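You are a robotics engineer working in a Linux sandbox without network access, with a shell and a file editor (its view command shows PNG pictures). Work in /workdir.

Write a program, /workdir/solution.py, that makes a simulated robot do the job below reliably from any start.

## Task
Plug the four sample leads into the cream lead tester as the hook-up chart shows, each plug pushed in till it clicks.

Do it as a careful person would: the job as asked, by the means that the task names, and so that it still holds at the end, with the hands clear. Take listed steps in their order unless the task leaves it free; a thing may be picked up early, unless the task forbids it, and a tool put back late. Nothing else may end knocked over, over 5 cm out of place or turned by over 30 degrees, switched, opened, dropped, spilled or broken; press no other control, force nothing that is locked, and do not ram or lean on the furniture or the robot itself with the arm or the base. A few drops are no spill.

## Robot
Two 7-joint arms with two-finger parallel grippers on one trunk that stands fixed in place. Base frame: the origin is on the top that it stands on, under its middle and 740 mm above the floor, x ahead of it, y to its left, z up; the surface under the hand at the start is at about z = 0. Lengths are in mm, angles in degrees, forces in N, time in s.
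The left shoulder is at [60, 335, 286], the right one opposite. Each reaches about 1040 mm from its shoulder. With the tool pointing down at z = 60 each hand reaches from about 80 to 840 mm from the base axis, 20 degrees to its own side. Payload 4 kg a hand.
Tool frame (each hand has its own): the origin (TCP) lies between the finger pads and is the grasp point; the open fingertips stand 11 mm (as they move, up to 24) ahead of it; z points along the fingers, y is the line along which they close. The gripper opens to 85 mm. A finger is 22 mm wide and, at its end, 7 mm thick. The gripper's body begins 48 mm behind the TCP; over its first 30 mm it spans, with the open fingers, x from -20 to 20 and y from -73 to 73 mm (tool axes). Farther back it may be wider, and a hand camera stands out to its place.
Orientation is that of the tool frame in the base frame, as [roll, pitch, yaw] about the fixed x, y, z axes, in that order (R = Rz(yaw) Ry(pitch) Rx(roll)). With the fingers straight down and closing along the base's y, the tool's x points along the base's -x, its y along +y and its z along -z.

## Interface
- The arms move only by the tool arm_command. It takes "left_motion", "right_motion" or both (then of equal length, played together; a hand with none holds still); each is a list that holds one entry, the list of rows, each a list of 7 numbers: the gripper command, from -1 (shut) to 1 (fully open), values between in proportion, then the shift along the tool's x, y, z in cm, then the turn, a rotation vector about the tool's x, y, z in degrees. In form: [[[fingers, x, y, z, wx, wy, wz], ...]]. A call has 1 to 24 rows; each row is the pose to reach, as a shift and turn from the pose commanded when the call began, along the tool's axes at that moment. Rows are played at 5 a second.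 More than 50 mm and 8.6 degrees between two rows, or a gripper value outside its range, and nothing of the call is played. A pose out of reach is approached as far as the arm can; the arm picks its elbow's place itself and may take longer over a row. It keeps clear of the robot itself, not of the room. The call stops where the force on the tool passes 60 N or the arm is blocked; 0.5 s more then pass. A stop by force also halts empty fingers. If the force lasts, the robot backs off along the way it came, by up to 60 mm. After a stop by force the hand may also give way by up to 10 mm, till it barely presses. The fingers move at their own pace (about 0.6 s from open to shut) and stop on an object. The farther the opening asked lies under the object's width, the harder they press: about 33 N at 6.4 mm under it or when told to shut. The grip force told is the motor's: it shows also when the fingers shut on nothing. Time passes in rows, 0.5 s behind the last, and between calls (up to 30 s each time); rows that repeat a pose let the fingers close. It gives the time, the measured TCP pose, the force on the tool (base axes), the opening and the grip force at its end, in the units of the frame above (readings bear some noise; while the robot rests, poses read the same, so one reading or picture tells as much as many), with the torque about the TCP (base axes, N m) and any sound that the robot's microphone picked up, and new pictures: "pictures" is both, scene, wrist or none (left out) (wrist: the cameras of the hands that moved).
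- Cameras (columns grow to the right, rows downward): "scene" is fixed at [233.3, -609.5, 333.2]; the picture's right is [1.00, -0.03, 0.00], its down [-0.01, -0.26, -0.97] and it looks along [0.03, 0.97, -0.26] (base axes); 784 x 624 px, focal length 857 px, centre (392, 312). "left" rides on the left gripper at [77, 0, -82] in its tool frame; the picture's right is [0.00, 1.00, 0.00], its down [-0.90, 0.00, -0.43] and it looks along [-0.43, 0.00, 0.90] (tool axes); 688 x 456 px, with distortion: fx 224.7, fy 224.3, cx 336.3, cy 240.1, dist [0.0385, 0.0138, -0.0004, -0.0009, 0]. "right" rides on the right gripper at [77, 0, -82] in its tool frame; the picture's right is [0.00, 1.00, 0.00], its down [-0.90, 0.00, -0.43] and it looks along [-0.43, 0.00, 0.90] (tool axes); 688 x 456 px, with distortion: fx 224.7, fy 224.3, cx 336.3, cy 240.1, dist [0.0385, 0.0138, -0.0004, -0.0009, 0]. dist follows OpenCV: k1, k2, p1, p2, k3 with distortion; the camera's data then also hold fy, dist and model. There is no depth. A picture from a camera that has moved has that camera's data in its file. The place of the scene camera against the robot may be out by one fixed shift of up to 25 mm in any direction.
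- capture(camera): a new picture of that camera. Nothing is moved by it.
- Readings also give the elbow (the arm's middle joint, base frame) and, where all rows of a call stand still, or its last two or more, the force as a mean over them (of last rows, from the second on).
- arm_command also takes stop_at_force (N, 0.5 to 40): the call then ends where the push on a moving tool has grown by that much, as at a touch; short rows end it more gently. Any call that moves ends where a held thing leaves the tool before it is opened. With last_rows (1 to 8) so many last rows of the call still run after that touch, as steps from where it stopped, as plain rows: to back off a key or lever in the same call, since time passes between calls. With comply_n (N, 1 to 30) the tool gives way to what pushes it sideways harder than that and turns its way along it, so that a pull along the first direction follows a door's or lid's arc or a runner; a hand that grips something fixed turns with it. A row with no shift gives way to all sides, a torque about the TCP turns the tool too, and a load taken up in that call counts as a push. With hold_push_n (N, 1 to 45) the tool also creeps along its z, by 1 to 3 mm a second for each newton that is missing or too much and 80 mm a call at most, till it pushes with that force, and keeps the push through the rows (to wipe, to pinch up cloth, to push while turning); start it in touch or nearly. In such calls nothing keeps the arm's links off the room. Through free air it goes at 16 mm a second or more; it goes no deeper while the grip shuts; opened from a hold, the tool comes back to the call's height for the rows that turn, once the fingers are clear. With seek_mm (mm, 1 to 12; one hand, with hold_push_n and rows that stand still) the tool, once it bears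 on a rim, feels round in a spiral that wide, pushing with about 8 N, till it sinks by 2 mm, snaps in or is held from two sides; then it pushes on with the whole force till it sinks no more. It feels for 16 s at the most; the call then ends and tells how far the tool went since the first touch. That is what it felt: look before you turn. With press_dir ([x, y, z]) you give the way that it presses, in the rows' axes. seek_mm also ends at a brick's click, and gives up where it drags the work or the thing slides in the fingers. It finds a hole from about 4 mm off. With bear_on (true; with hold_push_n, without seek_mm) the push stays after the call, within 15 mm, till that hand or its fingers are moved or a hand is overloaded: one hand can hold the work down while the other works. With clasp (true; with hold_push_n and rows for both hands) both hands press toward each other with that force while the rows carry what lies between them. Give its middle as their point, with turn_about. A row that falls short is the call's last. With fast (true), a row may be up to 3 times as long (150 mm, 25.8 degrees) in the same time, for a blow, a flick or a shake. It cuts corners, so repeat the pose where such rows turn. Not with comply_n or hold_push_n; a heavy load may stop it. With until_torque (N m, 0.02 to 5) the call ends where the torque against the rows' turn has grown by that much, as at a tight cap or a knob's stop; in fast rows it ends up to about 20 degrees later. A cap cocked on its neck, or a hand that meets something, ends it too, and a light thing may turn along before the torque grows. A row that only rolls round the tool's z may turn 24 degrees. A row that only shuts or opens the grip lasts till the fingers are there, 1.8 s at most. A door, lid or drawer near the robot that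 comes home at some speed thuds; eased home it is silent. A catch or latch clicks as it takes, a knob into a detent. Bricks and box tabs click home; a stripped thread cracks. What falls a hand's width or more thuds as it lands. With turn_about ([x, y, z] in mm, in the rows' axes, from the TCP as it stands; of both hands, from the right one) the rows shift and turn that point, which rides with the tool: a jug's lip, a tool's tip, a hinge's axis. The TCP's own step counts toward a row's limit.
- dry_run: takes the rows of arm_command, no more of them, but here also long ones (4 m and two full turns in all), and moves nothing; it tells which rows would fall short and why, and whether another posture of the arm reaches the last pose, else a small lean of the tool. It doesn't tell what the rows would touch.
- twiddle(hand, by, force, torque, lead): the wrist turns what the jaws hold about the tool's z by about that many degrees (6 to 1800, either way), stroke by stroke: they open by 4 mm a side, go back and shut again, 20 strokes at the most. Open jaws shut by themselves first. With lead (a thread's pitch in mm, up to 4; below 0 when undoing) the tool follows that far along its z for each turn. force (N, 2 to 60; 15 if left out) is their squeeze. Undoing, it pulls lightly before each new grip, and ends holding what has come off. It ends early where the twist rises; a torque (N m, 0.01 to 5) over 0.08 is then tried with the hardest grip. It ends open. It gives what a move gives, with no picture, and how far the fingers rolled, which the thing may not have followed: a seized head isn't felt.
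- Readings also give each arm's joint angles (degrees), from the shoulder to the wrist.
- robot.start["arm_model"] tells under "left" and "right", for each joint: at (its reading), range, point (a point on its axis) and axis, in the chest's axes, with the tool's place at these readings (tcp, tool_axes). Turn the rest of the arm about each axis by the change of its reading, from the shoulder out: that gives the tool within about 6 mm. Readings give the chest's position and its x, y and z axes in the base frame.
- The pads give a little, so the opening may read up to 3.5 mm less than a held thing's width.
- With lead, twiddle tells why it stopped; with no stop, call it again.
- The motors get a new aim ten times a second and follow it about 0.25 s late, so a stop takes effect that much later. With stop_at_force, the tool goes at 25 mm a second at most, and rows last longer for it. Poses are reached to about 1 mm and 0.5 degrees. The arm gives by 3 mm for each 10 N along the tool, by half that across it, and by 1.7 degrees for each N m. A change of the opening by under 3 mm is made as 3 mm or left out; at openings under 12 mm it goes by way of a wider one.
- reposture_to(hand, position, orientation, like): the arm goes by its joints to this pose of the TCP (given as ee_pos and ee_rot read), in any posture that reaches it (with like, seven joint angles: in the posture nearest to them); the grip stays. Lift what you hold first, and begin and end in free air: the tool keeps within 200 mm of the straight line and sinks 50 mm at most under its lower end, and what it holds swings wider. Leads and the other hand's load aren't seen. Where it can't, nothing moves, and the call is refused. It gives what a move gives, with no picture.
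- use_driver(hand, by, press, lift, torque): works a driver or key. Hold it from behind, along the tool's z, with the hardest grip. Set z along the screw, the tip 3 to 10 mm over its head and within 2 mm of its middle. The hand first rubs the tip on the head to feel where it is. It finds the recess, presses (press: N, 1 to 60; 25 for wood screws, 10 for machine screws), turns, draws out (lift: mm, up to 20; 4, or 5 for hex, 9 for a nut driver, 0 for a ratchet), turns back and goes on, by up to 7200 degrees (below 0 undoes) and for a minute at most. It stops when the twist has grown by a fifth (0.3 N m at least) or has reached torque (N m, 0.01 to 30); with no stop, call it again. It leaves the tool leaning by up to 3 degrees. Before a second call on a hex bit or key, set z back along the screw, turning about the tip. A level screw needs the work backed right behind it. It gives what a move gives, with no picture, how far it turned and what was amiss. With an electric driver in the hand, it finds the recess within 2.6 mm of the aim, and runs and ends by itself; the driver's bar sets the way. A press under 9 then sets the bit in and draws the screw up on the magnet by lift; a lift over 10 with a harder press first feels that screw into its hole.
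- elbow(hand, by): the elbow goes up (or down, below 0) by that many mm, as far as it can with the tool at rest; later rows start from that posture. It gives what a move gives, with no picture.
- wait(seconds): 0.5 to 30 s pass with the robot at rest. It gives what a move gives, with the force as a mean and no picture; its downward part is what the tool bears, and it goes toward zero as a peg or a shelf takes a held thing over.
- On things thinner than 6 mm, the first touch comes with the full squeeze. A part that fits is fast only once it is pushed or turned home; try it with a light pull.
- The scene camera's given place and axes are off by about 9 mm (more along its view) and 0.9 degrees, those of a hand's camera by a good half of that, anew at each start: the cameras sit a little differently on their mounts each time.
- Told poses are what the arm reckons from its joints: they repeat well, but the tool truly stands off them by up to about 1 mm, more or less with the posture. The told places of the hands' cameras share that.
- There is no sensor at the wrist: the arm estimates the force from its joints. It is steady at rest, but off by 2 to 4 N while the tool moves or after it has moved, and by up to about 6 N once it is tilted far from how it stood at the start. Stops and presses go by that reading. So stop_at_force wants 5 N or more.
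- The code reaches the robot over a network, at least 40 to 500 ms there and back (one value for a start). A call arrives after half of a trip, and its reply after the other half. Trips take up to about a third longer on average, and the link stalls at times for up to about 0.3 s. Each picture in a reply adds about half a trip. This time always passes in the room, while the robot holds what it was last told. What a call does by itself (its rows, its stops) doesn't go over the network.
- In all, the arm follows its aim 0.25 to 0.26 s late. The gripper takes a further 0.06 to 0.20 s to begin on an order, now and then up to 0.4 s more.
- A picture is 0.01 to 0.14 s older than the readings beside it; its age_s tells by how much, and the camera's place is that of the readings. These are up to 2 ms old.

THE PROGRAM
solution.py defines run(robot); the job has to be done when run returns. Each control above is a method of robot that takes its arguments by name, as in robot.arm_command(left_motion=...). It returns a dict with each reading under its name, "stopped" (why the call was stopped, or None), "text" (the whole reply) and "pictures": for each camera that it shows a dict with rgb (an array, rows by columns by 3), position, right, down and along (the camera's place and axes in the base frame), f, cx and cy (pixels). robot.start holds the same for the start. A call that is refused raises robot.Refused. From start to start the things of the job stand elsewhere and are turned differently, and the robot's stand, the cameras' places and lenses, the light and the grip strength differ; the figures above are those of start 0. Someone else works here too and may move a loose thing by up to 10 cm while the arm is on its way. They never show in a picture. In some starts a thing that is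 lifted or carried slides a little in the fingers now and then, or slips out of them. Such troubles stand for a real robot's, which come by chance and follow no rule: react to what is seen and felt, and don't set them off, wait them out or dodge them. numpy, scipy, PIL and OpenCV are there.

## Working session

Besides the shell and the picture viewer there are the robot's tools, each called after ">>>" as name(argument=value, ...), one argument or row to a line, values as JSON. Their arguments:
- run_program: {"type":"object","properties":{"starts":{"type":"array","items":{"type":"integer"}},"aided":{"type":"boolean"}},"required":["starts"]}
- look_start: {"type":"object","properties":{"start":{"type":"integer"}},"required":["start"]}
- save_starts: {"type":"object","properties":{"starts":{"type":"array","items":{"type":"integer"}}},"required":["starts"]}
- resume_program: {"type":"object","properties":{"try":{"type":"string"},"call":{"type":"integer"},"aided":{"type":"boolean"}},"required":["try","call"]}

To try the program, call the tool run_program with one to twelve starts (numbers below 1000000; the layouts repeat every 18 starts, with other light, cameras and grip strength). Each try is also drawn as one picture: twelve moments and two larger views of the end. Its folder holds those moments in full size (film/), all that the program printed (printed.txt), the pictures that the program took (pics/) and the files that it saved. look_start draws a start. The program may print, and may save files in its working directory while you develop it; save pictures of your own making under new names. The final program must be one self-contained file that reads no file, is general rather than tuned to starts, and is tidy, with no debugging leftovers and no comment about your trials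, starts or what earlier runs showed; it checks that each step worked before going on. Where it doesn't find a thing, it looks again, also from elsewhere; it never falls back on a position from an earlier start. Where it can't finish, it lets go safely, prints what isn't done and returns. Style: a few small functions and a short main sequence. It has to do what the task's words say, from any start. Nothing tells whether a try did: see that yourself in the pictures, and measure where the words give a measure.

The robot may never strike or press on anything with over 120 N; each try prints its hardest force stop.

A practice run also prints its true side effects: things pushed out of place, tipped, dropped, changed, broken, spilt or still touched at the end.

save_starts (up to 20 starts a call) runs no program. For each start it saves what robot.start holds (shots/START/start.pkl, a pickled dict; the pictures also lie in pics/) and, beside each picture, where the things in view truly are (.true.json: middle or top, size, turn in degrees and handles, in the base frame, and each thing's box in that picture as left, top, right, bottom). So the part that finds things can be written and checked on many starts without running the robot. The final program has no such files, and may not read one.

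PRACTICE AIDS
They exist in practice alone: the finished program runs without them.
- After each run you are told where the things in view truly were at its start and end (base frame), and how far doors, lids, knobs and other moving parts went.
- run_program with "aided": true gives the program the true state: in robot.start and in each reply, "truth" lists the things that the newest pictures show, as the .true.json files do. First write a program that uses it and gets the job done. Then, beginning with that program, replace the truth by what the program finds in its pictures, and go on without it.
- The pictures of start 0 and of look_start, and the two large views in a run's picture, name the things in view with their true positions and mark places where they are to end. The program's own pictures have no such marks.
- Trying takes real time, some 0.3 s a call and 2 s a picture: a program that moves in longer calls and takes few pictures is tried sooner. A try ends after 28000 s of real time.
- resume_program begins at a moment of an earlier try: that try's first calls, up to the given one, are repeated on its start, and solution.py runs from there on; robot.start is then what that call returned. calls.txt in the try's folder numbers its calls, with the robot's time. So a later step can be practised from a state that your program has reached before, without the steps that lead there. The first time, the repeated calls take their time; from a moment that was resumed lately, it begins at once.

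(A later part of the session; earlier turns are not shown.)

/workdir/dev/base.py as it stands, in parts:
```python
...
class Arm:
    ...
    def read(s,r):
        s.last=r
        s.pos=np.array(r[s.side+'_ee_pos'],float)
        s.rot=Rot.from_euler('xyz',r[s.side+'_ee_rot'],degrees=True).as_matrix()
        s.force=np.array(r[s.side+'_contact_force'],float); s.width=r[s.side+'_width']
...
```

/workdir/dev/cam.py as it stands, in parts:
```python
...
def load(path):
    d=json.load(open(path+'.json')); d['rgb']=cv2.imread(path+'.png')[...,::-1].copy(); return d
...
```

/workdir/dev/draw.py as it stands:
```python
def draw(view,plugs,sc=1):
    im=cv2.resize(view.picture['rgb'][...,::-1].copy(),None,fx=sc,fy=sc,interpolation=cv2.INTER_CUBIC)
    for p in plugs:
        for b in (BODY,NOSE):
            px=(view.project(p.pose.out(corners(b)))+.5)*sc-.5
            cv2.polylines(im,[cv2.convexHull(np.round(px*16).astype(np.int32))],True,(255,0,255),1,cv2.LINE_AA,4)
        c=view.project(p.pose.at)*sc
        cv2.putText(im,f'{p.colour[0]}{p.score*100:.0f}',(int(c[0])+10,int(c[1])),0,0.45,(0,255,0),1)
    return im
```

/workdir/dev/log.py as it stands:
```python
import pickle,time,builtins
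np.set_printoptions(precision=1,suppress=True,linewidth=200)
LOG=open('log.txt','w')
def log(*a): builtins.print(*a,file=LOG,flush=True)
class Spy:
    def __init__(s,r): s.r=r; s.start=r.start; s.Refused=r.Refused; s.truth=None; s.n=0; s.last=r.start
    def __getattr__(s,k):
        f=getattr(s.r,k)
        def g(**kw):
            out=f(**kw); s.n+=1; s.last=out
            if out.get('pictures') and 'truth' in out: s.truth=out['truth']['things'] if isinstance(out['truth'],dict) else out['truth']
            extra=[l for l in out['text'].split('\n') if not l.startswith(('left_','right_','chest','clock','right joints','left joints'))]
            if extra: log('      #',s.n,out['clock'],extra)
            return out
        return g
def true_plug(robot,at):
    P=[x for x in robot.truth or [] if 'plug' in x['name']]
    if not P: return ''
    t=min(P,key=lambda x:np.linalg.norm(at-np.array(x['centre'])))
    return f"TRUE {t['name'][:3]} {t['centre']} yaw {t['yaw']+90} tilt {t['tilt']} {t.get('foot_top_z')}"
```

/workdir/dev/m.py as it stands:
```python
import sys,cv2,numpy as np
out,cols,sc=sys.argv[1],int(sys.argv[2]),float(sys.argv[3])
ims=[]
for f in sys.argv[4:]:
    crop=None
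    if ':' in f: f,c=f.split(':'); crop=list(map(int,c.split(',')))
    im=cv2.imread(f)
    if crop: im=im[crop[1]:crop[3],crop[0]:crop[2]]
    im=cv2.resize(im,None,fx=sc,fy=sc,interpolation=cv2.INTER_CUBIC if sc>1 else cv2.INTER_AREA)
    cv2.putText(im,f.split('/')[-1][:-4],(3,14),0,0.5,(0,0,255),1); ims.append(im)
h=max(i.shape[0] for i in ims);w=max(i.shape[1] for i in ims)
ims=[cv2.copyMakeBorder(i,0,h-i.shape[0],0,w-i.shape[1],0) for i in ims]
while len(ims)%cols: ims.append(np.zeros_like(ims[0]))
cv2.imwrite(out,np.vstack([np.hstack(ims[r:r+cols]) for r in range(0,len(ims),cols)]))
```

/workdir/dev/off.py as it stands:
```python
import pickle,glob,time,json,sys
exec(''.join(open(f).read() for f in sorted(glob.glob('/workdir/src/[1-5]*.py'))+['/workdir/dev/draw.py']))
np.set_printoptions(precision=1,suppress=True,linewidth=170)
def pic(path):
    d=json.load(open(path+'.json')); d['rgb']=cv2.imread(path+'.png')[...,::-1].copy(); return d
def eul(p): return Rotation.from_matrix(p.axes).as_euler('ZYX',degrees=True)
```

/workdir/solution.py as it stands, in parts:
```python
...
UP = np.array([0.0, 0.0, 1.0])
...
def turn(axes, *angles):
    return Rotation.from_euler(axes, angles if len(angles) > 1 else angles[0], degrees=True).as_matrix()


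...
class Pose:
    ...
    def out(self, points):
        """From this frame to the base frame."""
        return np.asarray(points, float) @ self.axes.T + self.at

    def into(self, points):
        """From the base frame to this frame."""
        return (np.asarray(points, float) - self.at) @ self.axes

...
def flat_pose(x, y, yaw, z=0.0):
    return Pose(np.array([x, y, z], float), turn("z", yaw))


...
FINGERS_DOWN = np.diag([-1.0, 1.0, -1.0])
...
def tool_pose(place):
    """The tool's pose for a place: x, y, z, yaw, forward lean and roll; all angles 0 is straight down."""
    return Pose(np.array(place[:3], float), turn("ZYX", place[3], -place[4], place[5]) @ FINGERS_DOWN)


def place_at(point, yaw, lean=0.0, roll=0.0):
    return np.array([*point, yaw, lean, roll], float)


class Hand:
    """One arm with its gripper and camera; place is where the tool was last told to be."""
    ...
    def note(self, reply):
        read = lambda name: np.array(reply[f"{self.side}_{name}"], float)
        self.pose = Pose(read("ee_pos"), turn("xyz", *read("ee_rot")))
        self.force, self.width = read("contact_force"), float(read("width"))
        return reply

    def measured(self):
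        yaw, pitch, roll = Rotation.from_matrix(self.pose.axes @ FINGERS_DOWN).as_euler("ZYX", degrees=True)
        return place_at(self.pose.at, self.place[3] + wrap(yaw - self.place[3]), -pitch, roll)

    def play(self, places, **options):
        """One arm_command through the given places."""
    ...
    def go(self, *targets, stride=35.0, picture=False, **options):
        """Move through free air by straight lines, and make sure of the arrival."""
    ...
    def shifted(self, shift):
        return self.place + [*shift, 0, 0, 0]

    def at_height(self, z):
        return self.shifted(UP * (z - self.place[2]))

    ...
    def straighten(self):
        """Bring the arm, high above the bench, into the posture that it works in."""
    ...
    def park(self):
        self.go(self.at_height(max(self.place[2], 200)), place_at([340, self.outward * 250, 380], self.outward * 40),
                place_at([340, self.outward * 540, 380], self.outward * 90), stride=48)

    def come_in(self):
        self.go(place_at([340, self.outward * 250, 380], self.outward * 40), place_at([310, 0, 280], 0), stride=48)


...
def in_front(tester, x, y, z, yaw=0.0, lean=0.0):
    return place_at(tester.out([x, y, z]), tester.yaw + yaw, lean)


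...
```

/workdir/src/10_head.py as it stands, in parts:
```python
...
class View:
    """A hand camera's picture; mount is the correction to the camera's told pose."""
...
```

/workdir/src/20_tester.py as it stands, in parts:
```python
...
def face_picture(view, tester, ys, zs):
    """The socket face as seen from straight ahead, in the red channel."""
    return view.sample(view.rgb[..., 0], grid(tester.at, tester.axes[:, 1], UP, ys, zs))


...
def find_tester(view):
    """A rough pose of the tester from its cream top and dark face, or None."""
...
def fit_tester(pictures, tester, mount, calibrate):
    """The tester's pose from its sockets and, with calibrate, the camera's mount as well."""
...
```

```bash
cd /workdir && P=runs/006_start0/pics; python3 dev/m.py v/a.png 3 3.2 $P/027_right.png:266,170,406,330 $P/031_right.png:266,170,406,330 $P/082_right.png:266,170,406,330 $P/098_right.png:266,170,406,330 $P/129_right.png:266,170,406,330 $P/160_right.png:266,170,406,330; cat dev/lay.py; sed -n 1,40p runs/006_start0/calls.txt | cut -c1-150
```

```text
import pickle,json,numpy as np
for i in range(18):
    s=pickle.load(open(f'shots/{i}/start.pkl','rb'))
    t=json.load(open(f'shots/{i}/pics/000_scene.true.json'))['things']
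    print(i,'L',s['left_ee_pos'],s['left_ee_rot'],'R',s['right_ee_pos'],s['right_ee_rot'],s['chest position'],s['pictures']['scene']['position'])
    print('    ',[(x['centre'],x['size'],x['yaw']) for x in t if 'tester' in x['name']],[x['name'] for x in t if 'lead' not in x['name']])
    print('    ',' '.join(f"{x['name'][:3]}({x['centre'][0]:.0f},{x['centre'][1]:.0f},{x['yaw']:.0f})" for x in t if 'plug' in x['name']), set(tuple(x['size']) for x in t if 'plug' in x['name']))
1 1.6 s arm_command
2 3.1 s arm_command
3 4.2 s arm_command
4 19.3 s reposture_to
5 22.1 s arm_command
6 23.2 s arm_command
7 25.2 s reposture_to
8 28.1 s arm_command
9 31.7 s arm_command
10 34.0 s arm_command
11 36.7 s arm_command
12 39.3 s arm_command
13 42.5 s arm_command
14 46.1 s arm_command
15 48.5 s arm_command
16 51.9 s arm_command
17 55.1 s arm_command
18 60.6 s arm_command
19 62.8 s arm_command
20 64.5 s arm_command
21 65.7 s arm_command
22 68.0 s arm_command
23 69.6 s arm_command
24 71.5 s arm_command
25 74.4 s arm_command
26 75.6 s arm_command
27 77.1 s arm_command
28 78.6 s arm_command
29 80.1 s arm_command
30 81.6 s arm_command
31 82.9 s arm_command
32 84.6 s arm_command
33 85.7 s arm_command
34 87.2 s arm_command
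35 90.4 s arm_command
36 93.6 s arm_command
37 99.4 s arm_command
38 101.6 s arm_command
39 103.5 s arm_command
40 104.6 s arm_command
```

View /workdir/v/a.png

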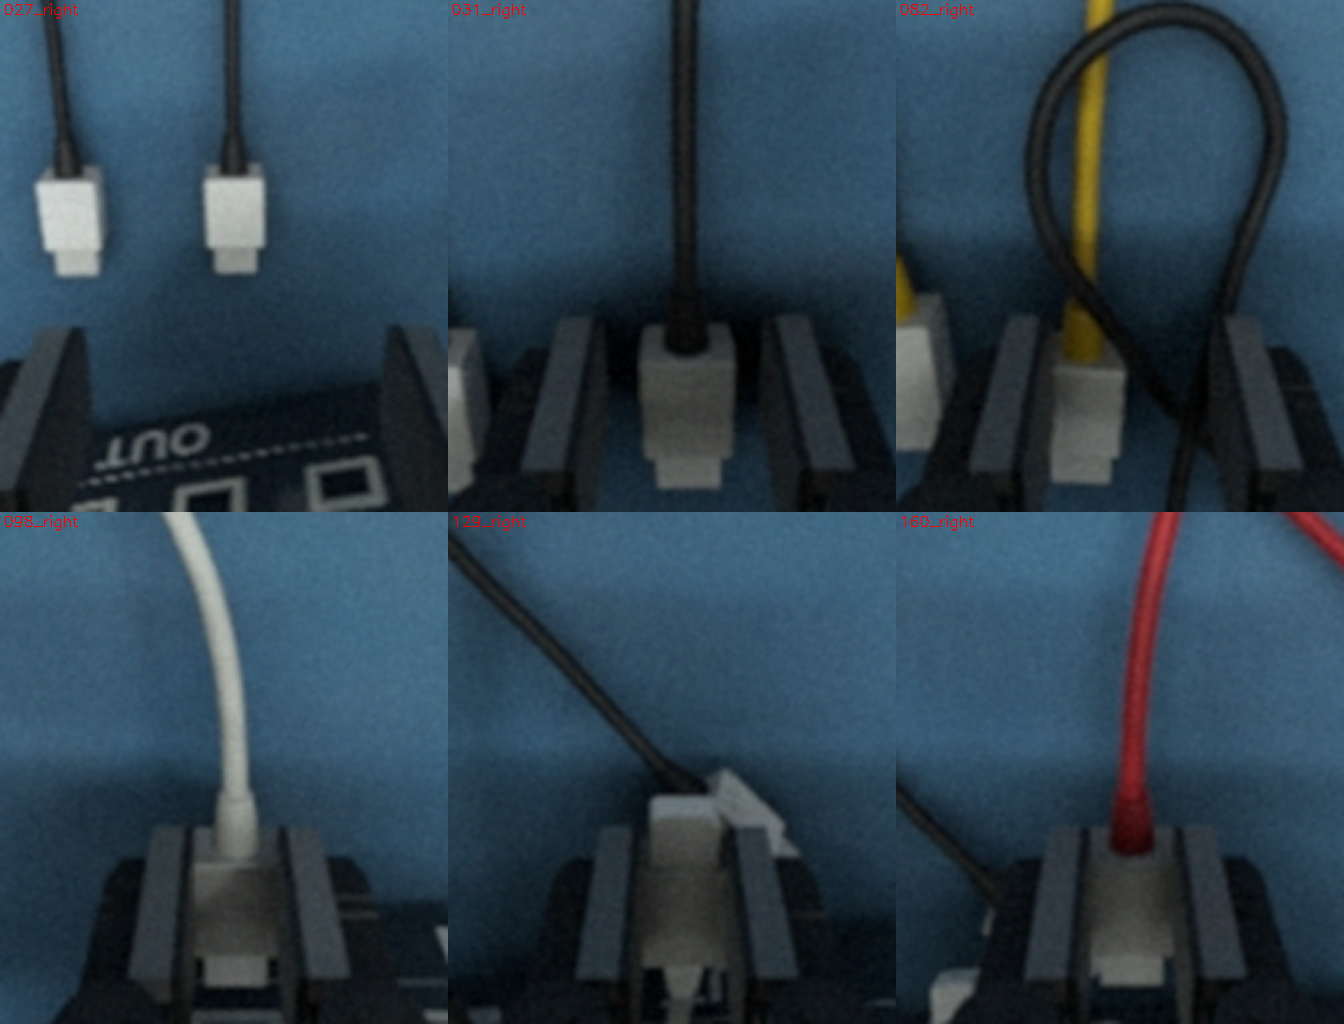

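```bash
cd /workdir && python3 - <<'E'
import pickle,json,numpy as np
s=pickle.load(open('shots/0/start.pkl','rb'))
print(s.keys())
for k in ('left','right'):
    m=s['arm_model'][k]
    print(k, {a:b for a,b in m.items() if a!='joints'})
    for j in m['joints']: print('  ',j)
for i in range(18):
    t=json.load(open(f'shots/{i}/pics/000_scene.true.json'))['things']
    for c in ('left','right'): t+=json.load(open(f'shots/{i}/pics/000_{c}.true.json'))['things']
    T=[x for x in t if 'tester' in x['name']][0]
    a=np.radians((T['yaw']+90+90)%180-90); R=np.array([[np.cos(a),-np.sin(a)],[np.sin(a),np.cos(a)]]); o=np.array(T['centre'][:2])-R@[45,0]
    seen={}
    for x in t:
        if 'plug' in x['name']: seen[tuple(x['centre'])]=x
    P=sorted(seen.values(),key=lambda x:-x['centre'][1])
    print(i,o.round(),' '.join(f"{x['name'][0]}({((np.array(x['centre'][:2])-o)@R)[0]:.0f},{((np.array(x['centre'][:2])-o)@R)[1]:.0f},{(x['yaw']+90+180)%360-180:.0f})" for x in P))
print(T)
E
grep -n "dry_run" -r dev runs/*/printed.txt | head
```

```text
dict_keys(['stopped', 'text', 'clock', 'left_ee_pos', 'left_ee_rot', 'left_contact_force', 'left_wrist_torque', 'left_width', 'left_finger_force', 'left_joint angles', 'left_elbow', 'right_ee_pos', 'right_ee_rot', 'right_contact_force', 'right_wrist_torque', 'right_width', 'right_finger_force', 'right_joint angles', 'right_elbow', 'chest position', 'chest axes', 'pictures', 'arm_model'])
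left {'at': [4.11, 11.69, 25.66, 87.27, -5.09, 82.22, -158.24], 'range': [[-175.0, 175.0], [-126.0, 126.0], [-175.0, 175.0], [2.0, 145.0], [-175.0, 175.0], [-117.0, 117.0], [-175.0, 175.0]], 'point': [[60.0, 330.0, -128.3], [60.4, 335.4, 0.0], [103.4, 338.7, 206.1], [148.2, 329.7, 411.5], [342.2, 400.4, 382.6], [439.7, 439.1, 368.3], [439.8, 438.9, 200.8]], 'axis': [[0.0, 0.0, -1.0], [0.0717, 0.9974, 0.0], [0.2021, -0.0145, 0.9793], [-0.3583, 0.9295, 0.0878], [0.92, 0.3675, -0.1358], [-0.371, 0.9286, -0.0001], [-0.0003, -0.0003, -1.0]], 'slides': [False, False, False, False, False, False, False], 'tcp': [439.7, 438.9, 58.8], 'tool_axes': [[-1.0, -0.0004, 0.0003], [-0.0004, 1.0, -0.0003], [-0.0003, -0.0003, -1.0]]}Traceback (most recent call last):
  File "<stdin>", line 7, in <module>
KeyError: 'joints'
```

```bash
cd /workdir && python3 - <<'E'
import pickle,json,numpy as np
for i in range(18):
    t=json.load(open(f'shots/{i}/pics/000_scene.true.json'))['things']
    for c in ('left','right'): t+=json.load(open(f'shots/{i}/pics/000_{c}.true.json'))['things']
    T=[x for x in t if 'tester' in x['name']][0]
    a=np.radians((T['yaw']+45)%90-45); R=np.array([[np.cos(a),-np.sin(a)],[np.sin(a),np.cos(a)]]); o=np.array(T['centre'][:2])-R@[45,0]
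    seen={}
    for x in t:
        if 'plug' in x['name']: seen[tuple(x['centre'])]=x
    P=sorted(seen.values(),key=lambda x:-x['centre'][1])
    print(i,o.round(),' '.join(f"{x['name'][0]}({((np.array(x['centre'][:2])-o)@R)[0]:.0f},{((np.array(x['centre'][:2])-o)@R)[1]:.0f},{(x['yaw']+90+180)%360-180:.0f})" for x in P))
print(T, P[0])
E
cat > dev/e5.py <<'E'
def run(robot):
    robot=Spy(robot)
    H={s:Hand(robot,s) for s in('left','right')}
    for h in H.values():
        h.go(place_at([330,h.place[1],400],h.place[3]))
    for h in sorted(H.values(),key=lambda h:-h.outward*h.place[1]):
        h.straighten(); h.park()
    T=[x for x in (robot.start['truth']['things'] if isinstance(robot.start['truth'],dict) else robot.start['truth']) if 'tester' in x['name']][0]
    yaw=(T['yaw']+45)%90-45
    tester=flat_pose(*flat_pose(*T['centre'][:2],yaw).out([-45,0,0])[:2],yaw)
    def rows(h,targets):
        start=tool_pose(h.place); out=[]
        for pose in targets:
            spin=Rotation.from_matrix(start.axes.T@pose.axes).as_rotvec(degrees=True)
            out.append([-1,*(start.into(pose.at)/10).tolist(),*spin.tolist()])
        return out
    first=True
    for wside,hside in (('right','left'),('left','right')):
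        w,h=H[wside],H[hside]; o=h.outward
        w.come_in(); w.opening=15
        for sy in (141,105,69,-33):
            w.go(in_front(tester,-16,o*sy,130)); w.go(in_front(tester,-20,o*sy,65))
            log('worker',wside,sy,robot.last[wside+'_joint angles'])
            for hx,hy,tilt,psi in ((70,150,45,0),(70,150,30,0),(70,150,45,45),(70,150,45,90),(70,150,30,90),(70,150,45,180),(45,sy+110,30,0),(45,sy+110,30,45),(45,sy+110,20,90),(45,sy+110,0,90)):
                if hy>155: continue
                axes=tester.axes@turn('x',-o*tilt)@turn('z',o*psi)@FINGERS_DOWN
                tip=tester.out([hx,o*hy,80]); P=Pose(tip-axes[:,2]*27,axes)
                mid=Pose(P.at+[0,o*120,120],axes)
                r=robot.r.dry_run(**{hside+'_motion':[rows(h,[mid,P])]})
                if first: log(r); first=False
                log('   ',hx,hy,tilt,psi,r['text'][:230].replace('\n',' | '))
            w.go(w.at_height(130))
        w.park()
E
cat src/*.py dev/log.py dev/e5.py > solution.py
```

```text
0 [368.  46.] r(-38,246,-19) r(-55,205,-19) b(-68,126,-9) b(-76,82,-9) y(-108,32,-1) y(-110,-12,-1) w(-144,-50,9) w(-138,-95,9)
1 [398. -23.] r(-87,160,38) r(-57,126,41) b(-54,54,-10) b(-57,21,-8) y(-58,-26,6) y(-53,-70,6) w(-41,-159,9) w(-33,-201,9)Traceback (most recent call last):
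  File "<stdin>", line 5, in <module>
IndexError: list index out of range
```

>>> run_program(
  starts=[0],
  aided=true,
)

```text
start 0: the program ran to its end; ended at 89 s after 92 calls; force stops 0; side effects: none; picture: runs/007_start0/film.png
truly, at the start (base frame, mm): red sample lead middle [225.0, 301.0, 3.0]; red lead plug middle [321.0, 291.0, 6.0], turned -109.0 degrees; red lead plug middle [306.0, 249.0, 6.0], turned -109.0 degrees; black sample lead middle [200.0, 163.0, 3.0]; black lead plug middle [296.0, 170.0, 6.0], turned -99.0 degrees; black lead plug middle [289.0, 126.0, 6.0], turned -99.0 degrees; yellow sample lead middle [164.0, 55.0, 3.0]; yellow lead plug middle [259.0, 75.0, 6.0], turned -91.0 degrees; yellow lead plug middle [258.0, 31.0, 6.0], turned -91.0 degrees; white sample lead middle [137.0, -46.0, 3.0]; white lead plug middle [226.0, -9.0, 6.0], turned -81.0 degrees; white lead plug middle [233.0, -53.0, 6.0], turned -81.0 degrees; cream lead tester middle [413.0, 48.0, 40.0], turned -88.0 degrees; brown wire reel middle [570.0, 454.0, 25.0], turned -90.0 degrees; green terminal block middle [333.0, -235.0, 20.0], turned -90.0 degrees; orange wire reel middle [582.0, 532.0, 25.0], turned -90.0 degrees
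truly, at the end (base frame, mm): red sample lead middle [225.0, 301.0, 3.0]; red lead plug middle [321.0, 291.0, 6.0], turned -109.0 degrees; red lead plug middle [306.0, 249.0, 6.0], turned -109.0 degrees; black sample lead middle [200.0, 163.0, 3.0]; black lead plug middle [296.0, 170.0, 6.0], turned -99.0 degrees; black lead plug middle [289.0, 126.0, 6.0], turned -99.0 degrees; yellow sample lead middle [164.0, 55.0, 3.0]; yellow lead plug middle [259.0, 75.0, 6.0], turned -91.0 degrees; yellow lead plug middle [258.0, 31.0, 6.0], turned -91.0 degrees; white sample lead middle [137.0, -46.0, 3.0]; white lead plug middle [226.0, -9.0, 6.0], turned -81.0 degrees; white lead plug middle [233.0, -53.0, 6.0], turned -81.0 degrees; leaflet middle [519.0, -540.0, 133.0], turned -90.0 degrees; green controller board middle [260.0, -540.0, 16.0], turned -90.0 degrees; orange terminal block middle [333.0, -335.0, 20.0], turned -90.0 degrees; blue relay board middle [285.0, -335.0, 22.0], turned -90.0 degrees
```

```bash
cd /workdir && cut -c1-330 runs/007_start0/log.txt | head -50
```

```text
worker right 141 [57.3, 51.6, -7.5, 72.6, 7.0, 56.2, 116.1]
{'stopped': None, 'text': 'every row is in reach', 'every row is in reach': '', 'truth': [{'name': 'red sample lead', 'centre': [225.0, 301.0, 3.0], 'corners': [[164.0, 307.0, 2.0], [289.0, 256.0, 6.0], [303.0, 297.0, 6.0], [173.0, 334.0, 2.0]], 'top_z': 6.0}, {'name': 'red lead plug', 'centre': [321.0, 291.0, 6.0], 'size': [15.
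    70 150 45 0 every row is in reach
    70 150 30 0 every row is in reach
    70 150 45 45 every row is in reach
    70 150 45 90 every row is in reach
    70 150 30 90 every row is in reach
    70 150 45 180 every row is in reach
worker right 105 [55.0, 48.1, -7.7, 80.4, 7.2, 51.9, 117.4]
    70 150 45 0 every row is in reach
    70 150 30 0 every row is in reach
    70 150 45 45 every row is in reach
    70 150 45 90 every row is in reach
    70 150 30 90 every row is in reach
    70 150 45 180 every row is in reach
worker right 69 [52.4, 45.0, -8.0, 87.5, 7.6, 48.0, 118.9]
    70 150 45 0 every row is in reach
    70 150 30 0 every row is in reach
    70 150 45 45 every row is in reach
    70 150 45 90 every row is in reach
    70 150 30 90 every row is in reach
    70 150 45 180 every row is in reach
worker right -33 [44.4, 37.6, -7.8, 104.5, 7.6, 38.4, 125.5]
    70 150 45 0 every row is in reach
    70 150 30 0 every row is in reach
    70 150 45 45 every row is in reach
    70 150 45 90 every row is in reach
    70 150 30 90 every row is in reach
    70 150 45 180 every row is in reach
    45 77 30 0 every row is in reach
    45 77 30 45 every row is in reach
    45 77 20 90 every row is in reach
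    45 77 0 90 every row is in reach
worker left 141 [51.2, 43.7, -6.6, 90.1, 6.3, 46.6, 117.8]
    70 150 45 0 every row is in reach
    70 150 30 0 every row is in reach
    70 150 45 45 every row is in reach
    70 150 45 90 every row is in reach
    70 150 30 90 every row is in reach
    70 150 45 180 every row is in reach
worker left 105 [49.3, 40.8, -5.8, 96.6, 5.5, 42.9, 120.3]
    70 150 45 0 every row is in reach
    70 150 30 0 every row is in reach
    70 150 45 45 every row is in reach
    70 150 45 90 every row is in reach
    70 150 30 90 every row is in reach
    70 150 45 180 every row is in reach
worker left 69 [46.2, 38.3, -6.2, 102.7, 6.1, 39.4, 122.3]
    70 150 45 0 every row is in reach
    70 150 30 0 every row is in reach
```

```bash
cd /workdir && cut -c1-330 runs/007_start0/log.txt | grep -v "every row"; python3 - <<'E'
s=open('/workdir/dev/e5.py').read()
a=s.index("            for hx,hy,tilt,psi in"); b=s.index("            w.go(w.at_height(130))")
s=s[:a]+'''            for hx,hy,tilt,psi in (((65,150,35,0),(65,150,35,45),(65,150,20,90)) if sy>50 else ((45,sy+110,25,0),)):
                axes=tester.axes@turn('x',-o*tilt)@turn('z',o*psi)@FINGERS_DOWN
                tip=tester.out([hx,o*hy,80]); at=tip-axes[:,2]*27+[0,0,6]
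                y,p,r=Rotation.from_matrix(axes@FINGERS_DOWN).as_euler('ZYX',degrees=True)
                P=place_at(at,y,-p,r); mid=P+[0,o*150,100,0,0,0]
                h.opening=0
                try:
                    h.go(mid); h.go(P+[0,0,25,0,0,0],P,stride=20)
                    log('   ',hx,hy,tilt,psi,'ok',robot.last[hside+'_joint angles'],h.force,w.force,h.measured()-h.place)
                    if psi==0:
                        r=h.play([h.place]*5,hold_push_n=40,bear_on=True,press_dir=(tool_pose(h.place).axes.T@-UP).tolist(),pictures='both')
                        log('      pressed',h.force,h.measured()-h.place)
                        w.go(w.shifted([-5,0,0]));h.note(robot.last); log('      later',h.force,h.measured()-h.place)
                        w.go(w.shifted([5,0,0]))
                        h.play([h.place]*3); log('      still',h.force,h.measured()-h.place)
                        h.play([h.shifted([0,0,15]),h.shifted([0,0,30]),h.shifted([0,0,30])]); log('      up',h.force,h.measured()-h.place)
                        h.place=h.measured()
                except Trouble as t:
                    log('   ',hx,hy,tilt,psi,t,h.measured()-P,robot.last[hside+'_joint angles'])
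                h.go(h.at_height(170),mid)
            h.go(place_at([340,o*540,380],o*90))
'''+s[b:]
s=s.replace("(141,105,69,-33)","(141,69,-33)")
open('/workdir/dev/e5.py','w').write(s)
E
cat src/*.py dev/log.py dev/e5.py > solution.py
```

```text
worker right 141 [57.3, 51.6, -7.5, 72.6, 7.0, 56.2, 116.1]
worker right 105 [55.0, 48.1, -7.7, 80.4, 7.2, 51.9, 117.4]
worker right 69 [52.4, 45.0, -8.0, 87.5, 7.6, 48.0, 118.9]
worker right -33 [44.4, 37.6, -7.8, 104.5, 7.6, 38.4, 125.5]
worker left 141 [51.2, 43.7, -6.6, 90.1, 6.3, 46.6, 117.8]
worker left 105 [49.3, 40.8, -5.8, 96.6, 5.5, 42.9, 120.3]
worker left 69 [46.2, 38.3, -6.2, 102.7, 6.1, 39.4, 122.3]
worker left -33 [37.0, 31.9, -5.6, 117.4, 5.7, 31.0, 131.4]
```

>>> run_program(
  starts=[0],
  aided=true,
)

```text
start 0: the program crashed; ended at 177 s after 72 calls; force stops 0; side effects: none; picture: runs/008_start0/film.png
truly, at the start (base frame, mm): red sample lead middle [225.0, 301.0, 3.0]; red lead plug middle [321.0, 291.0, 6.0], turned -109.0 degrees; red lead plug middle [306.0, 249.0, 6.0], turned -109.0 degrees; black sample lead middle [200.0, 163.0, 3.0]; black lead plug middle [296.0, 170.0, 6.0], turned -99.0 degrees; black lead plug middle [289.0, 126.0, 6.0], turned -99.0 degrees; yellow sample lead middle [164.0, 55.0, 3.0]; yellow lead plug middle [259.0, 75.0, 6.0], turned -91.0 degrees; yellow lead plug middle [258.0, 31.0, 6.0], turned -91.0 degrees; white sample lead middle [137.0, -46.0, 3.0]; white lead plug middle [226.0, -9.0, 6.0], turned -81.0 degrees; white lead plug middle [233.0, -53.0, 6.0], turned -81.0 degrees; cream lead tester middle [413.0, 48.0, 40.0], turned -88.0 degrees; brown wire reel middle [570.0, 454.0, 25.0], turned -90.0 degrees; green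 terminal block middle [333.0, -235.0, 20.0], turned -90.0 degrees; orange wire reel middle [582.0, 532.0, 25.0], turned -90.0 degrees
truly, at the end (base frame, mm): red sample lead middle [225.0, 301.0, 3.0]; red lead plug middle [321.0, 291.0, 6.0], turned -109.0 degrees; red lead plug middle [306.0, 249.0, 6.0], turned -109.0 degrees; black sample lead middle [200.0, 163.0, 3.0]; black lead plug middle [296.0, 170.0, 6.0], turned -99.0 degrees; black lead plug middle [289.0, 126.0, 6.0], turned -99.0 degrees; yellow sample lead middle [164.0, 55.0, 3.0]; yellow lead plug middle [259.0, 75.0, 6.0], turned -91.0 degrees; yellow lead plug middle [258.0, 31.0, 6.0], turned -91.0 degrees; white sample lead middle [137.0, -46.0, 3.0]; white lead plug middle [226.0, -9.0, 6.0], turned -81.0 degrees; white lead plug middle [233.0, -53.0, 6.0], turned -81.0 degrees; green terminal block middle [333.0, -235.0, 20.0], turned -90.0 degrees; cream lead tester middle [413.0, 48.0, 40.0], turned -88.0 degrees; orange fuse carrier middle [285.0, -235.0, 20.0], turned -90.0 degrees; yellow lamp board middle [237.0, -235.0, 24.0], turned -90.0 degrees
Traceback (most recent call last):
  File "solution.py", line 615, in run
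    h.go(h.at_height(170),mid)
    ~~~~^^^^^^^^^^^^^^^^^^^^^^
  File "solution.py", line 438, in go
    raise Trouble(f"the {self.side} hand did not get to its place ({reply['stopped'] or 'out of reach'})")
<run_path>.Trouble: the right hand did not get to its place (out of reach)
```

```bash
cd /workdir && cut -c1-330 runs/008_start0/log.txt; cat runs/008_start0/printed.txt | head; ls runs/008_start0/pics
```

```text
worker right 141 [57.9, 51.6, -6.6, 72.3, 6.4, 56.4, 116.4]
    65 150 35 0 ok [-55.2, 67.9, -81.8, 119.5, 50.9, 43.1, 130.6] [ 0.9 -0.7  0.7] [-0.1  1.2  0.3] [-0.8 -0.3  0.3  0.   0.  -0.1]
      pressed [-6.6  6.9 39.5] [ 0.5  0.6 -6.3  0.   0.  -0.8]
      later [-7.7  5.8 40.2] [ 0.5  0.6 -6.3 -0.1  0.  -0.9]
      still [-6.8  7.5 42.3] [ 0.6  0.7 -6.3 -0.1  0.  -0.9]
      up [ 0.3 -1.3 -1.2] [ -0.    0.  -23.4   0.   -0.    0. ]
      # 21 61.0 ['left hand out of reach, approached as far as the arm can: row 9 (row 9: the arm would meet the other arm; short by 8.0 mm and 0.0 degrees)']
    65 150 35 45 the left hand did not get to its place (out of reach) [ 0.2  7.3 28.7 -0.1  0.  -0.2] [-56.1, 56.7, -75.9, 117.9, 31.8, 39.3, 102.5]
    65 150 20 90 ok [-35.9, 40.0, -56.5, 118.1, 23.9, 34.1, 56.8] [-0.5 -0.5  0.2] [-0.2  1.   0.4] [-1.3 -0.   0.7 -0.1  0.1  0.1]
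worker right 69 [52.8, 45.1, -7.5, 87.3, 7.4, 48.2, 118.9]
    65 150 35 0 ok [-54.8, 66.1, -80.2, 119.3, 48.6, 41.8, 132.7] [ 0.2 -1.4  1.3] [1.3 0.5 0.7] [-0.8 -0.2  0.7 -0.1 -0.1  0.3]
      pressed [-4.8  8.3 39.3] [-0.2  0.7 -6.2 -0.2  0.  -0.4]
      later [-6.   8.2 41. ] [-0.2  0.7 -6.2 -0.2  0.  -0.5]
      still [-5.4  8.8 41.7] [-0.2  0.7 -6.2 -0.2  0.  -0.5]
      up [ 0.  -0.6 -0.6] [ -1.2  -0.2 -21.9  -0.1   0.    0.3]
    65 150 35 45 ok [-52.9, 57.5, -70.2, 119.5, 32.5, 33.6, 103.5] [0.3 0.5 0.9] [-0.1  1.3 -0.3] [-0.2 -0.1  0.1  0.1 -0.3 -0.2]
    65 150 20 90 ok [-35.6, 39.9, -55.5, 117.9, 22.2, 33.9, 58.6] [-0.5 -1.1 -0.6] [-0.1  1.3 -0.3] [-0.3 -0.1 -0.1  0.  -0.2  0.2]
worker right -33 [44.8, 37.5, -7.3, 104.4, 7.4, 38.5, 125.5]
    45 77 25 0 ok [-34.3, 49.7, -69.5, 121.0, 45.1, 32.4, 119.0] [-1.2 -0.8 -0.4] [1.1 1.  0.3] [ 0.4 -0.1  0.5  0.2 -0.1 -0.4]
      pressed [-7.3  8.3 42.3] [ 0.3  0.7 -7.3  0.   0.  -0.8]
      later [-8.1  8.4 42. ] [ 0.4  0.9 -7.2  0.   0.  -0.8]
      still [-6.6  8.4 41.8] [ 0.5  1.2 -7.2  0.   0.  -0.7]
      up [-0.4 -0.1 -0.4] [  0.4   0.2 -21.9   0.2  -0.   -0.4]
worker left 141 [-101.3, -51.2, -134.3, 89.4, -41.3, 57.7, 157.4]
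    65 150 35 0 ok [-38.5, 65.6, -78.0, 115.6, 52.5, 38.0, 122.7] [0.  0.1 0.9] [-1.4 -0.6 -1. ] [-1.   0.4 -0.8  0.  -0.2  0. ]
      pressed [-7.  -6.1 38.8] [-0.2  0.1 -5.9  0.1  0.   0.9]
      later [-6.2 -7.2 40.3] [-0.2  0.1 -5.9  0.1  0.   0.9]
      still [-6.1 -7.2 40.3] [-0.1  0.1 -5.9  0.1  0.   0.9]
      up [-0.1  1.4  0.4] [ -0.1  -0.1 -23.   -0.1  -0.1  -0.1]
      # 71 176.2 ['right hand out of reach, approached as far as the arm can: row 9 (row 9: the arm would meet the other arm; short by 12.0 mm and 0.0 degrees)']
    65 150 35 45 the right hand did not get to its place (out of reach) [ -1.  -10.2  29.7   0.2  -0.2   0.1] [-39.6, 55.3, -72.6, 114.4, 32.0, 35.0, 95.4]
      # 72 177.1 ['right hand out of reach, approached as far as the arm can: row 1 (row 1: the arm would meet the other arm; short by 31.0 mm and 0.0 degrees)']
Traceback (most recent call last):
  File "solution.py", line 615, in run
    h.go(h.at_height(170),mid)
    ~~~~^^^^^^^^^^^^^^^^^^^^^^
  File "solution.py", line 438, in go
    raise Trouble(f"the {self.side} hand did not get to its place ({reply['stopped'] or 'out of reach'})")
000_left.json
000_left.png
000_right.json
000_right.png
000_scene.json
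000_scene.png
018_left.json
018_left.png
018_scene.json
018_scene.png
042_left.json
042_left.png
042_scene.json
042_scene.png
065_left.json
065_left.png
065_scene.json
065_scene.png
082_right.json
082_right.png
082_scene.json
082_scene.png
```

View /workdir/runs/008_start0/film.png

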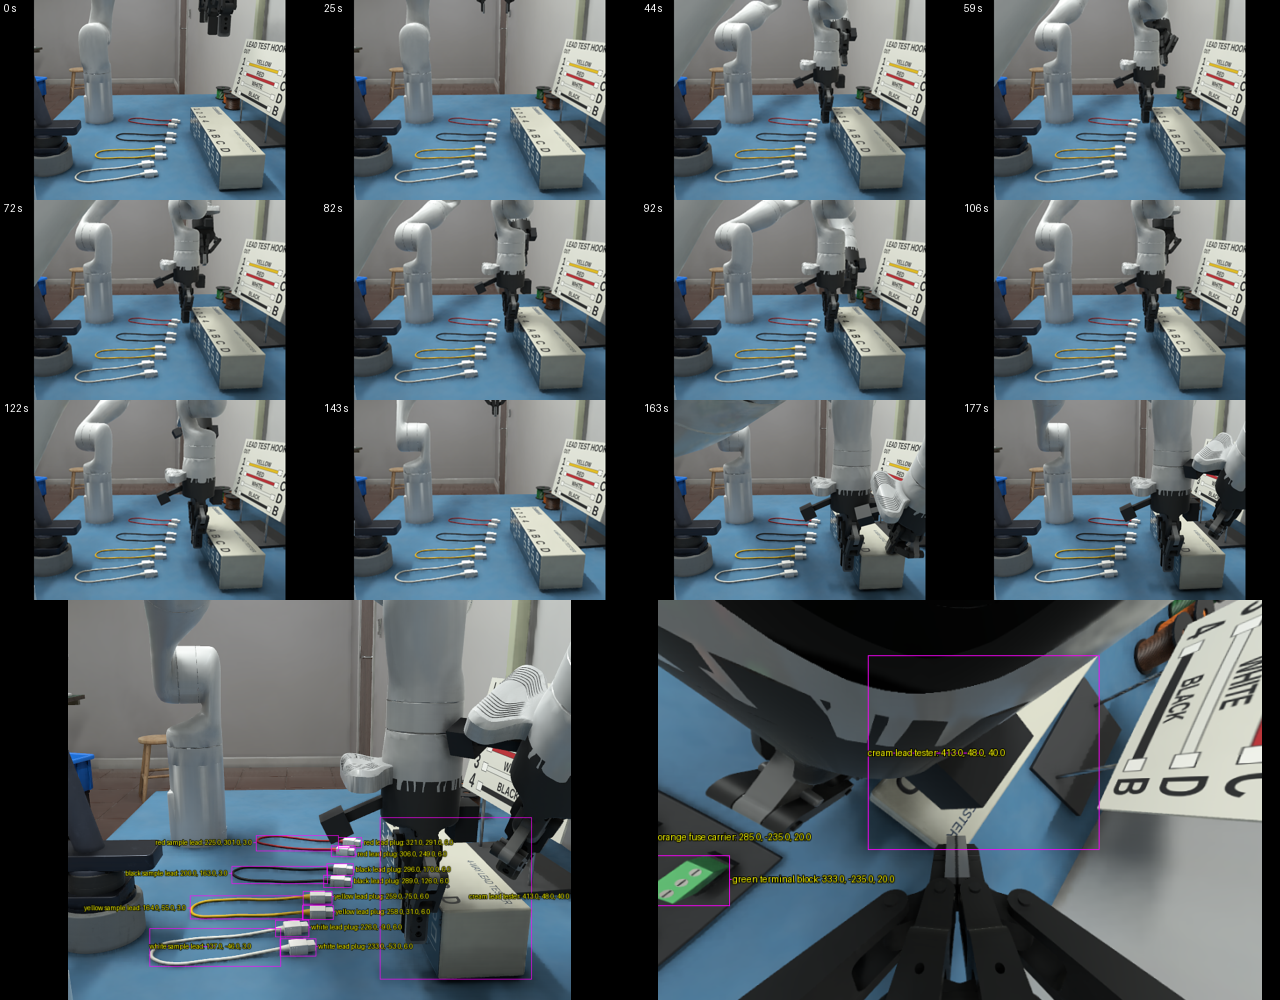

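```bash
cd /workdir && cat dev/t2.py | head -30; python3 - <<'E'
exec(open('/workdir/dev/off.py').read())
ims=[]
for s in (0,2,13):
    L=pickle.load(open(f'runs/004_start{s}/log.pkl','rb'))
    for side,tag,r in L:
        if tag=='chart': ims.append(r['pictures'][side]['rgb'][::-1,::-1,::-1])
print(len(ims))
cv2.imwrite('v/a.png',np.vstack([np.hstack(ims[i:i+2]) for i in range(0,len(ims)-1,2)]))
E
```

```text
import pickle,glob,time
exec(open('src/10_head.py').read()+open('src/20_tester.py').read())
np.set_printoptions(precision=2,suppress=True,linewidth=150)
data=[]
for st in (0,2,13):
    log=pickle.load(open(f'runs/004_start{st}/log.pkl','rb'))
    for side in('right','left'):
        L={t:r for s,t,r in log if s==side}
        T=L['first']['truth']; T=T['things'] if isinstance(T,dict) else T
        t=[x for x in T if 'tester' in x['name']][0]
        t0=time.time(); rough=find_tester(View(L['first']['pictures'][side]))
        pics=[L[k]['pictures'][side] for k in('c1','c2','c3','c4')]
        te,m=fit_tester(pics,rough,np.zeros(6),True)
        sp=[spot_sockets(View(p,m),te,4) for p in pics]
        res=[np.array([View(p,m).project(socket_point(te,n))-px for n,px in s.items()]) for p,s in zip(pics,sp)]
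        print(st,side,t['centre'],t['yaw']+90,'rough',rough.out([45,0,0])[:2],round(rough.yaw,1),'fit',te.out([45,0,0])[:2],round(te.yaw,2),m,[len(s) for s in sp],np.array([r.std() for r in res]),round(time.time()-t0,1))
        data.append((pics,sp,te,m))
def f(v):
    e=[];Y=dict(zip('1234ABCD',v[:8]-v[:8].mean()))
    for i,(pics,sp,te,m) in enumerate(data):
        w=v[9+9*i:18+9*i]; po=flat_pose(*w[:3])
        for V,s in zip(VV[i],sp):
            c=V.told.nudged(w[3:]); e+=list((V.project(po.out([[0,Y[n],v[8]] for n in s]),c)-np.array(list(s.values()))).ravel())
        e+=list(w[3:]/[16,16,16,2,2,2])
    return np.array(e+[v[:8].mean()])
VV=[[View(p) for p in d[0]] for d in data]
r=least_squares(f,np.r_[list(SOCKET_Y.values()),46,np.ravel([[*d[2].at[:2],d[2].yaw,*d[3]] for d in data])],loss='soft_l1')
print(r.x[:9],r.fun.std()); print(r.x[9:].reshape(-1,9))
6
```

View /workdir/v/a.png

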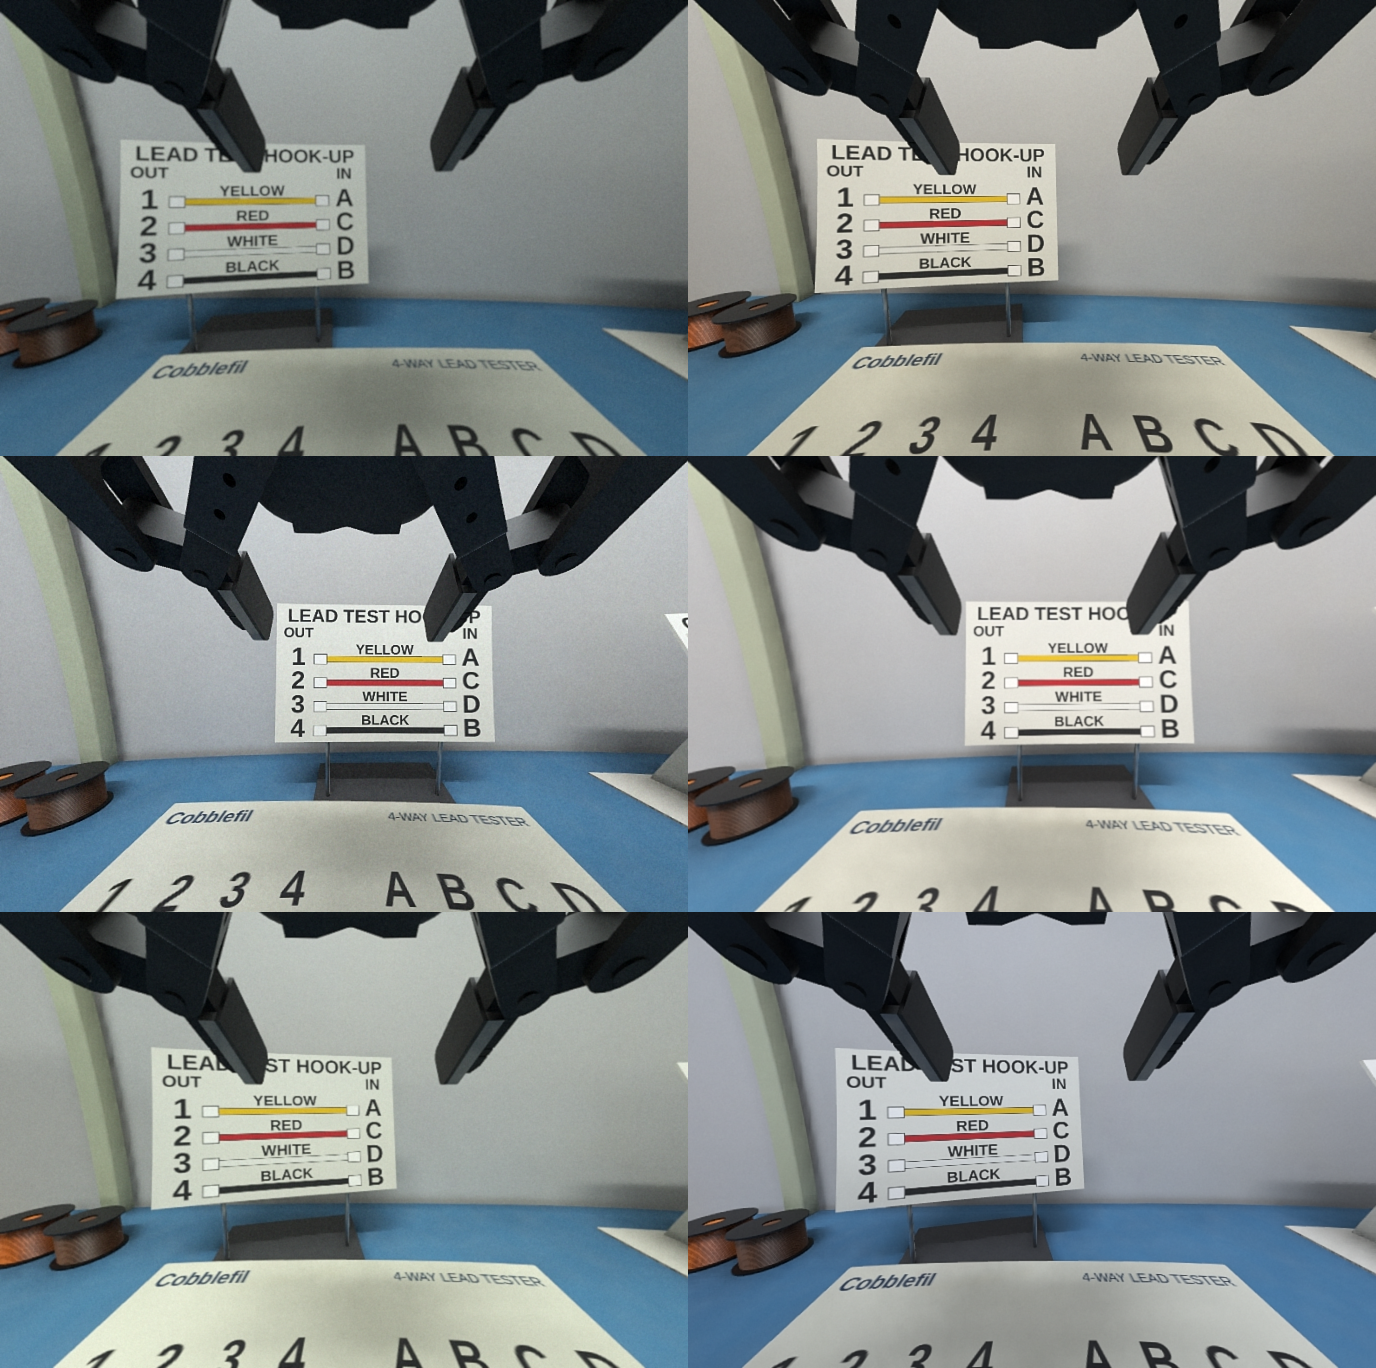

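```bash
cd /workdir && python3 - <<'E'
exec(open('/workdir/dev/off.py').read())
ims=[]
for st in (0,2,13):
    log=pickle.load(open(f'runs/004_start{st}/log.pkl','rb'))
    for side in('right',):
        L={t:r for s,t,r in log if s==side}
        rough=find_tester(View(L['first']['pictures'][side]))
        pics=[L[k]['pictures'][side] for k in('c1','c2','c3','c4')]
        te,m=fit_tester(pics,rough,np.zeros(6),True)
        ys=np.arange(170,-170,-.5); zs=np.arange(85,0,-.5)
        F=[face_picture(View(p,m),te,ys,zs) for p in pics]
        ims+= (F if st==0 else F[:1])+[np.median(F,0)]
cv2.imwrite('v/a.png',cv2.resize(np.vstack(ims),None,fx=1.5,fy=1.0).clip(0,255))
E
```

```text
[ WARN:0@1.888] global loadsave.cpp:1063 imwrite_ Unsupported depth image for selected encoder is fallbacked to CV_8U.
```

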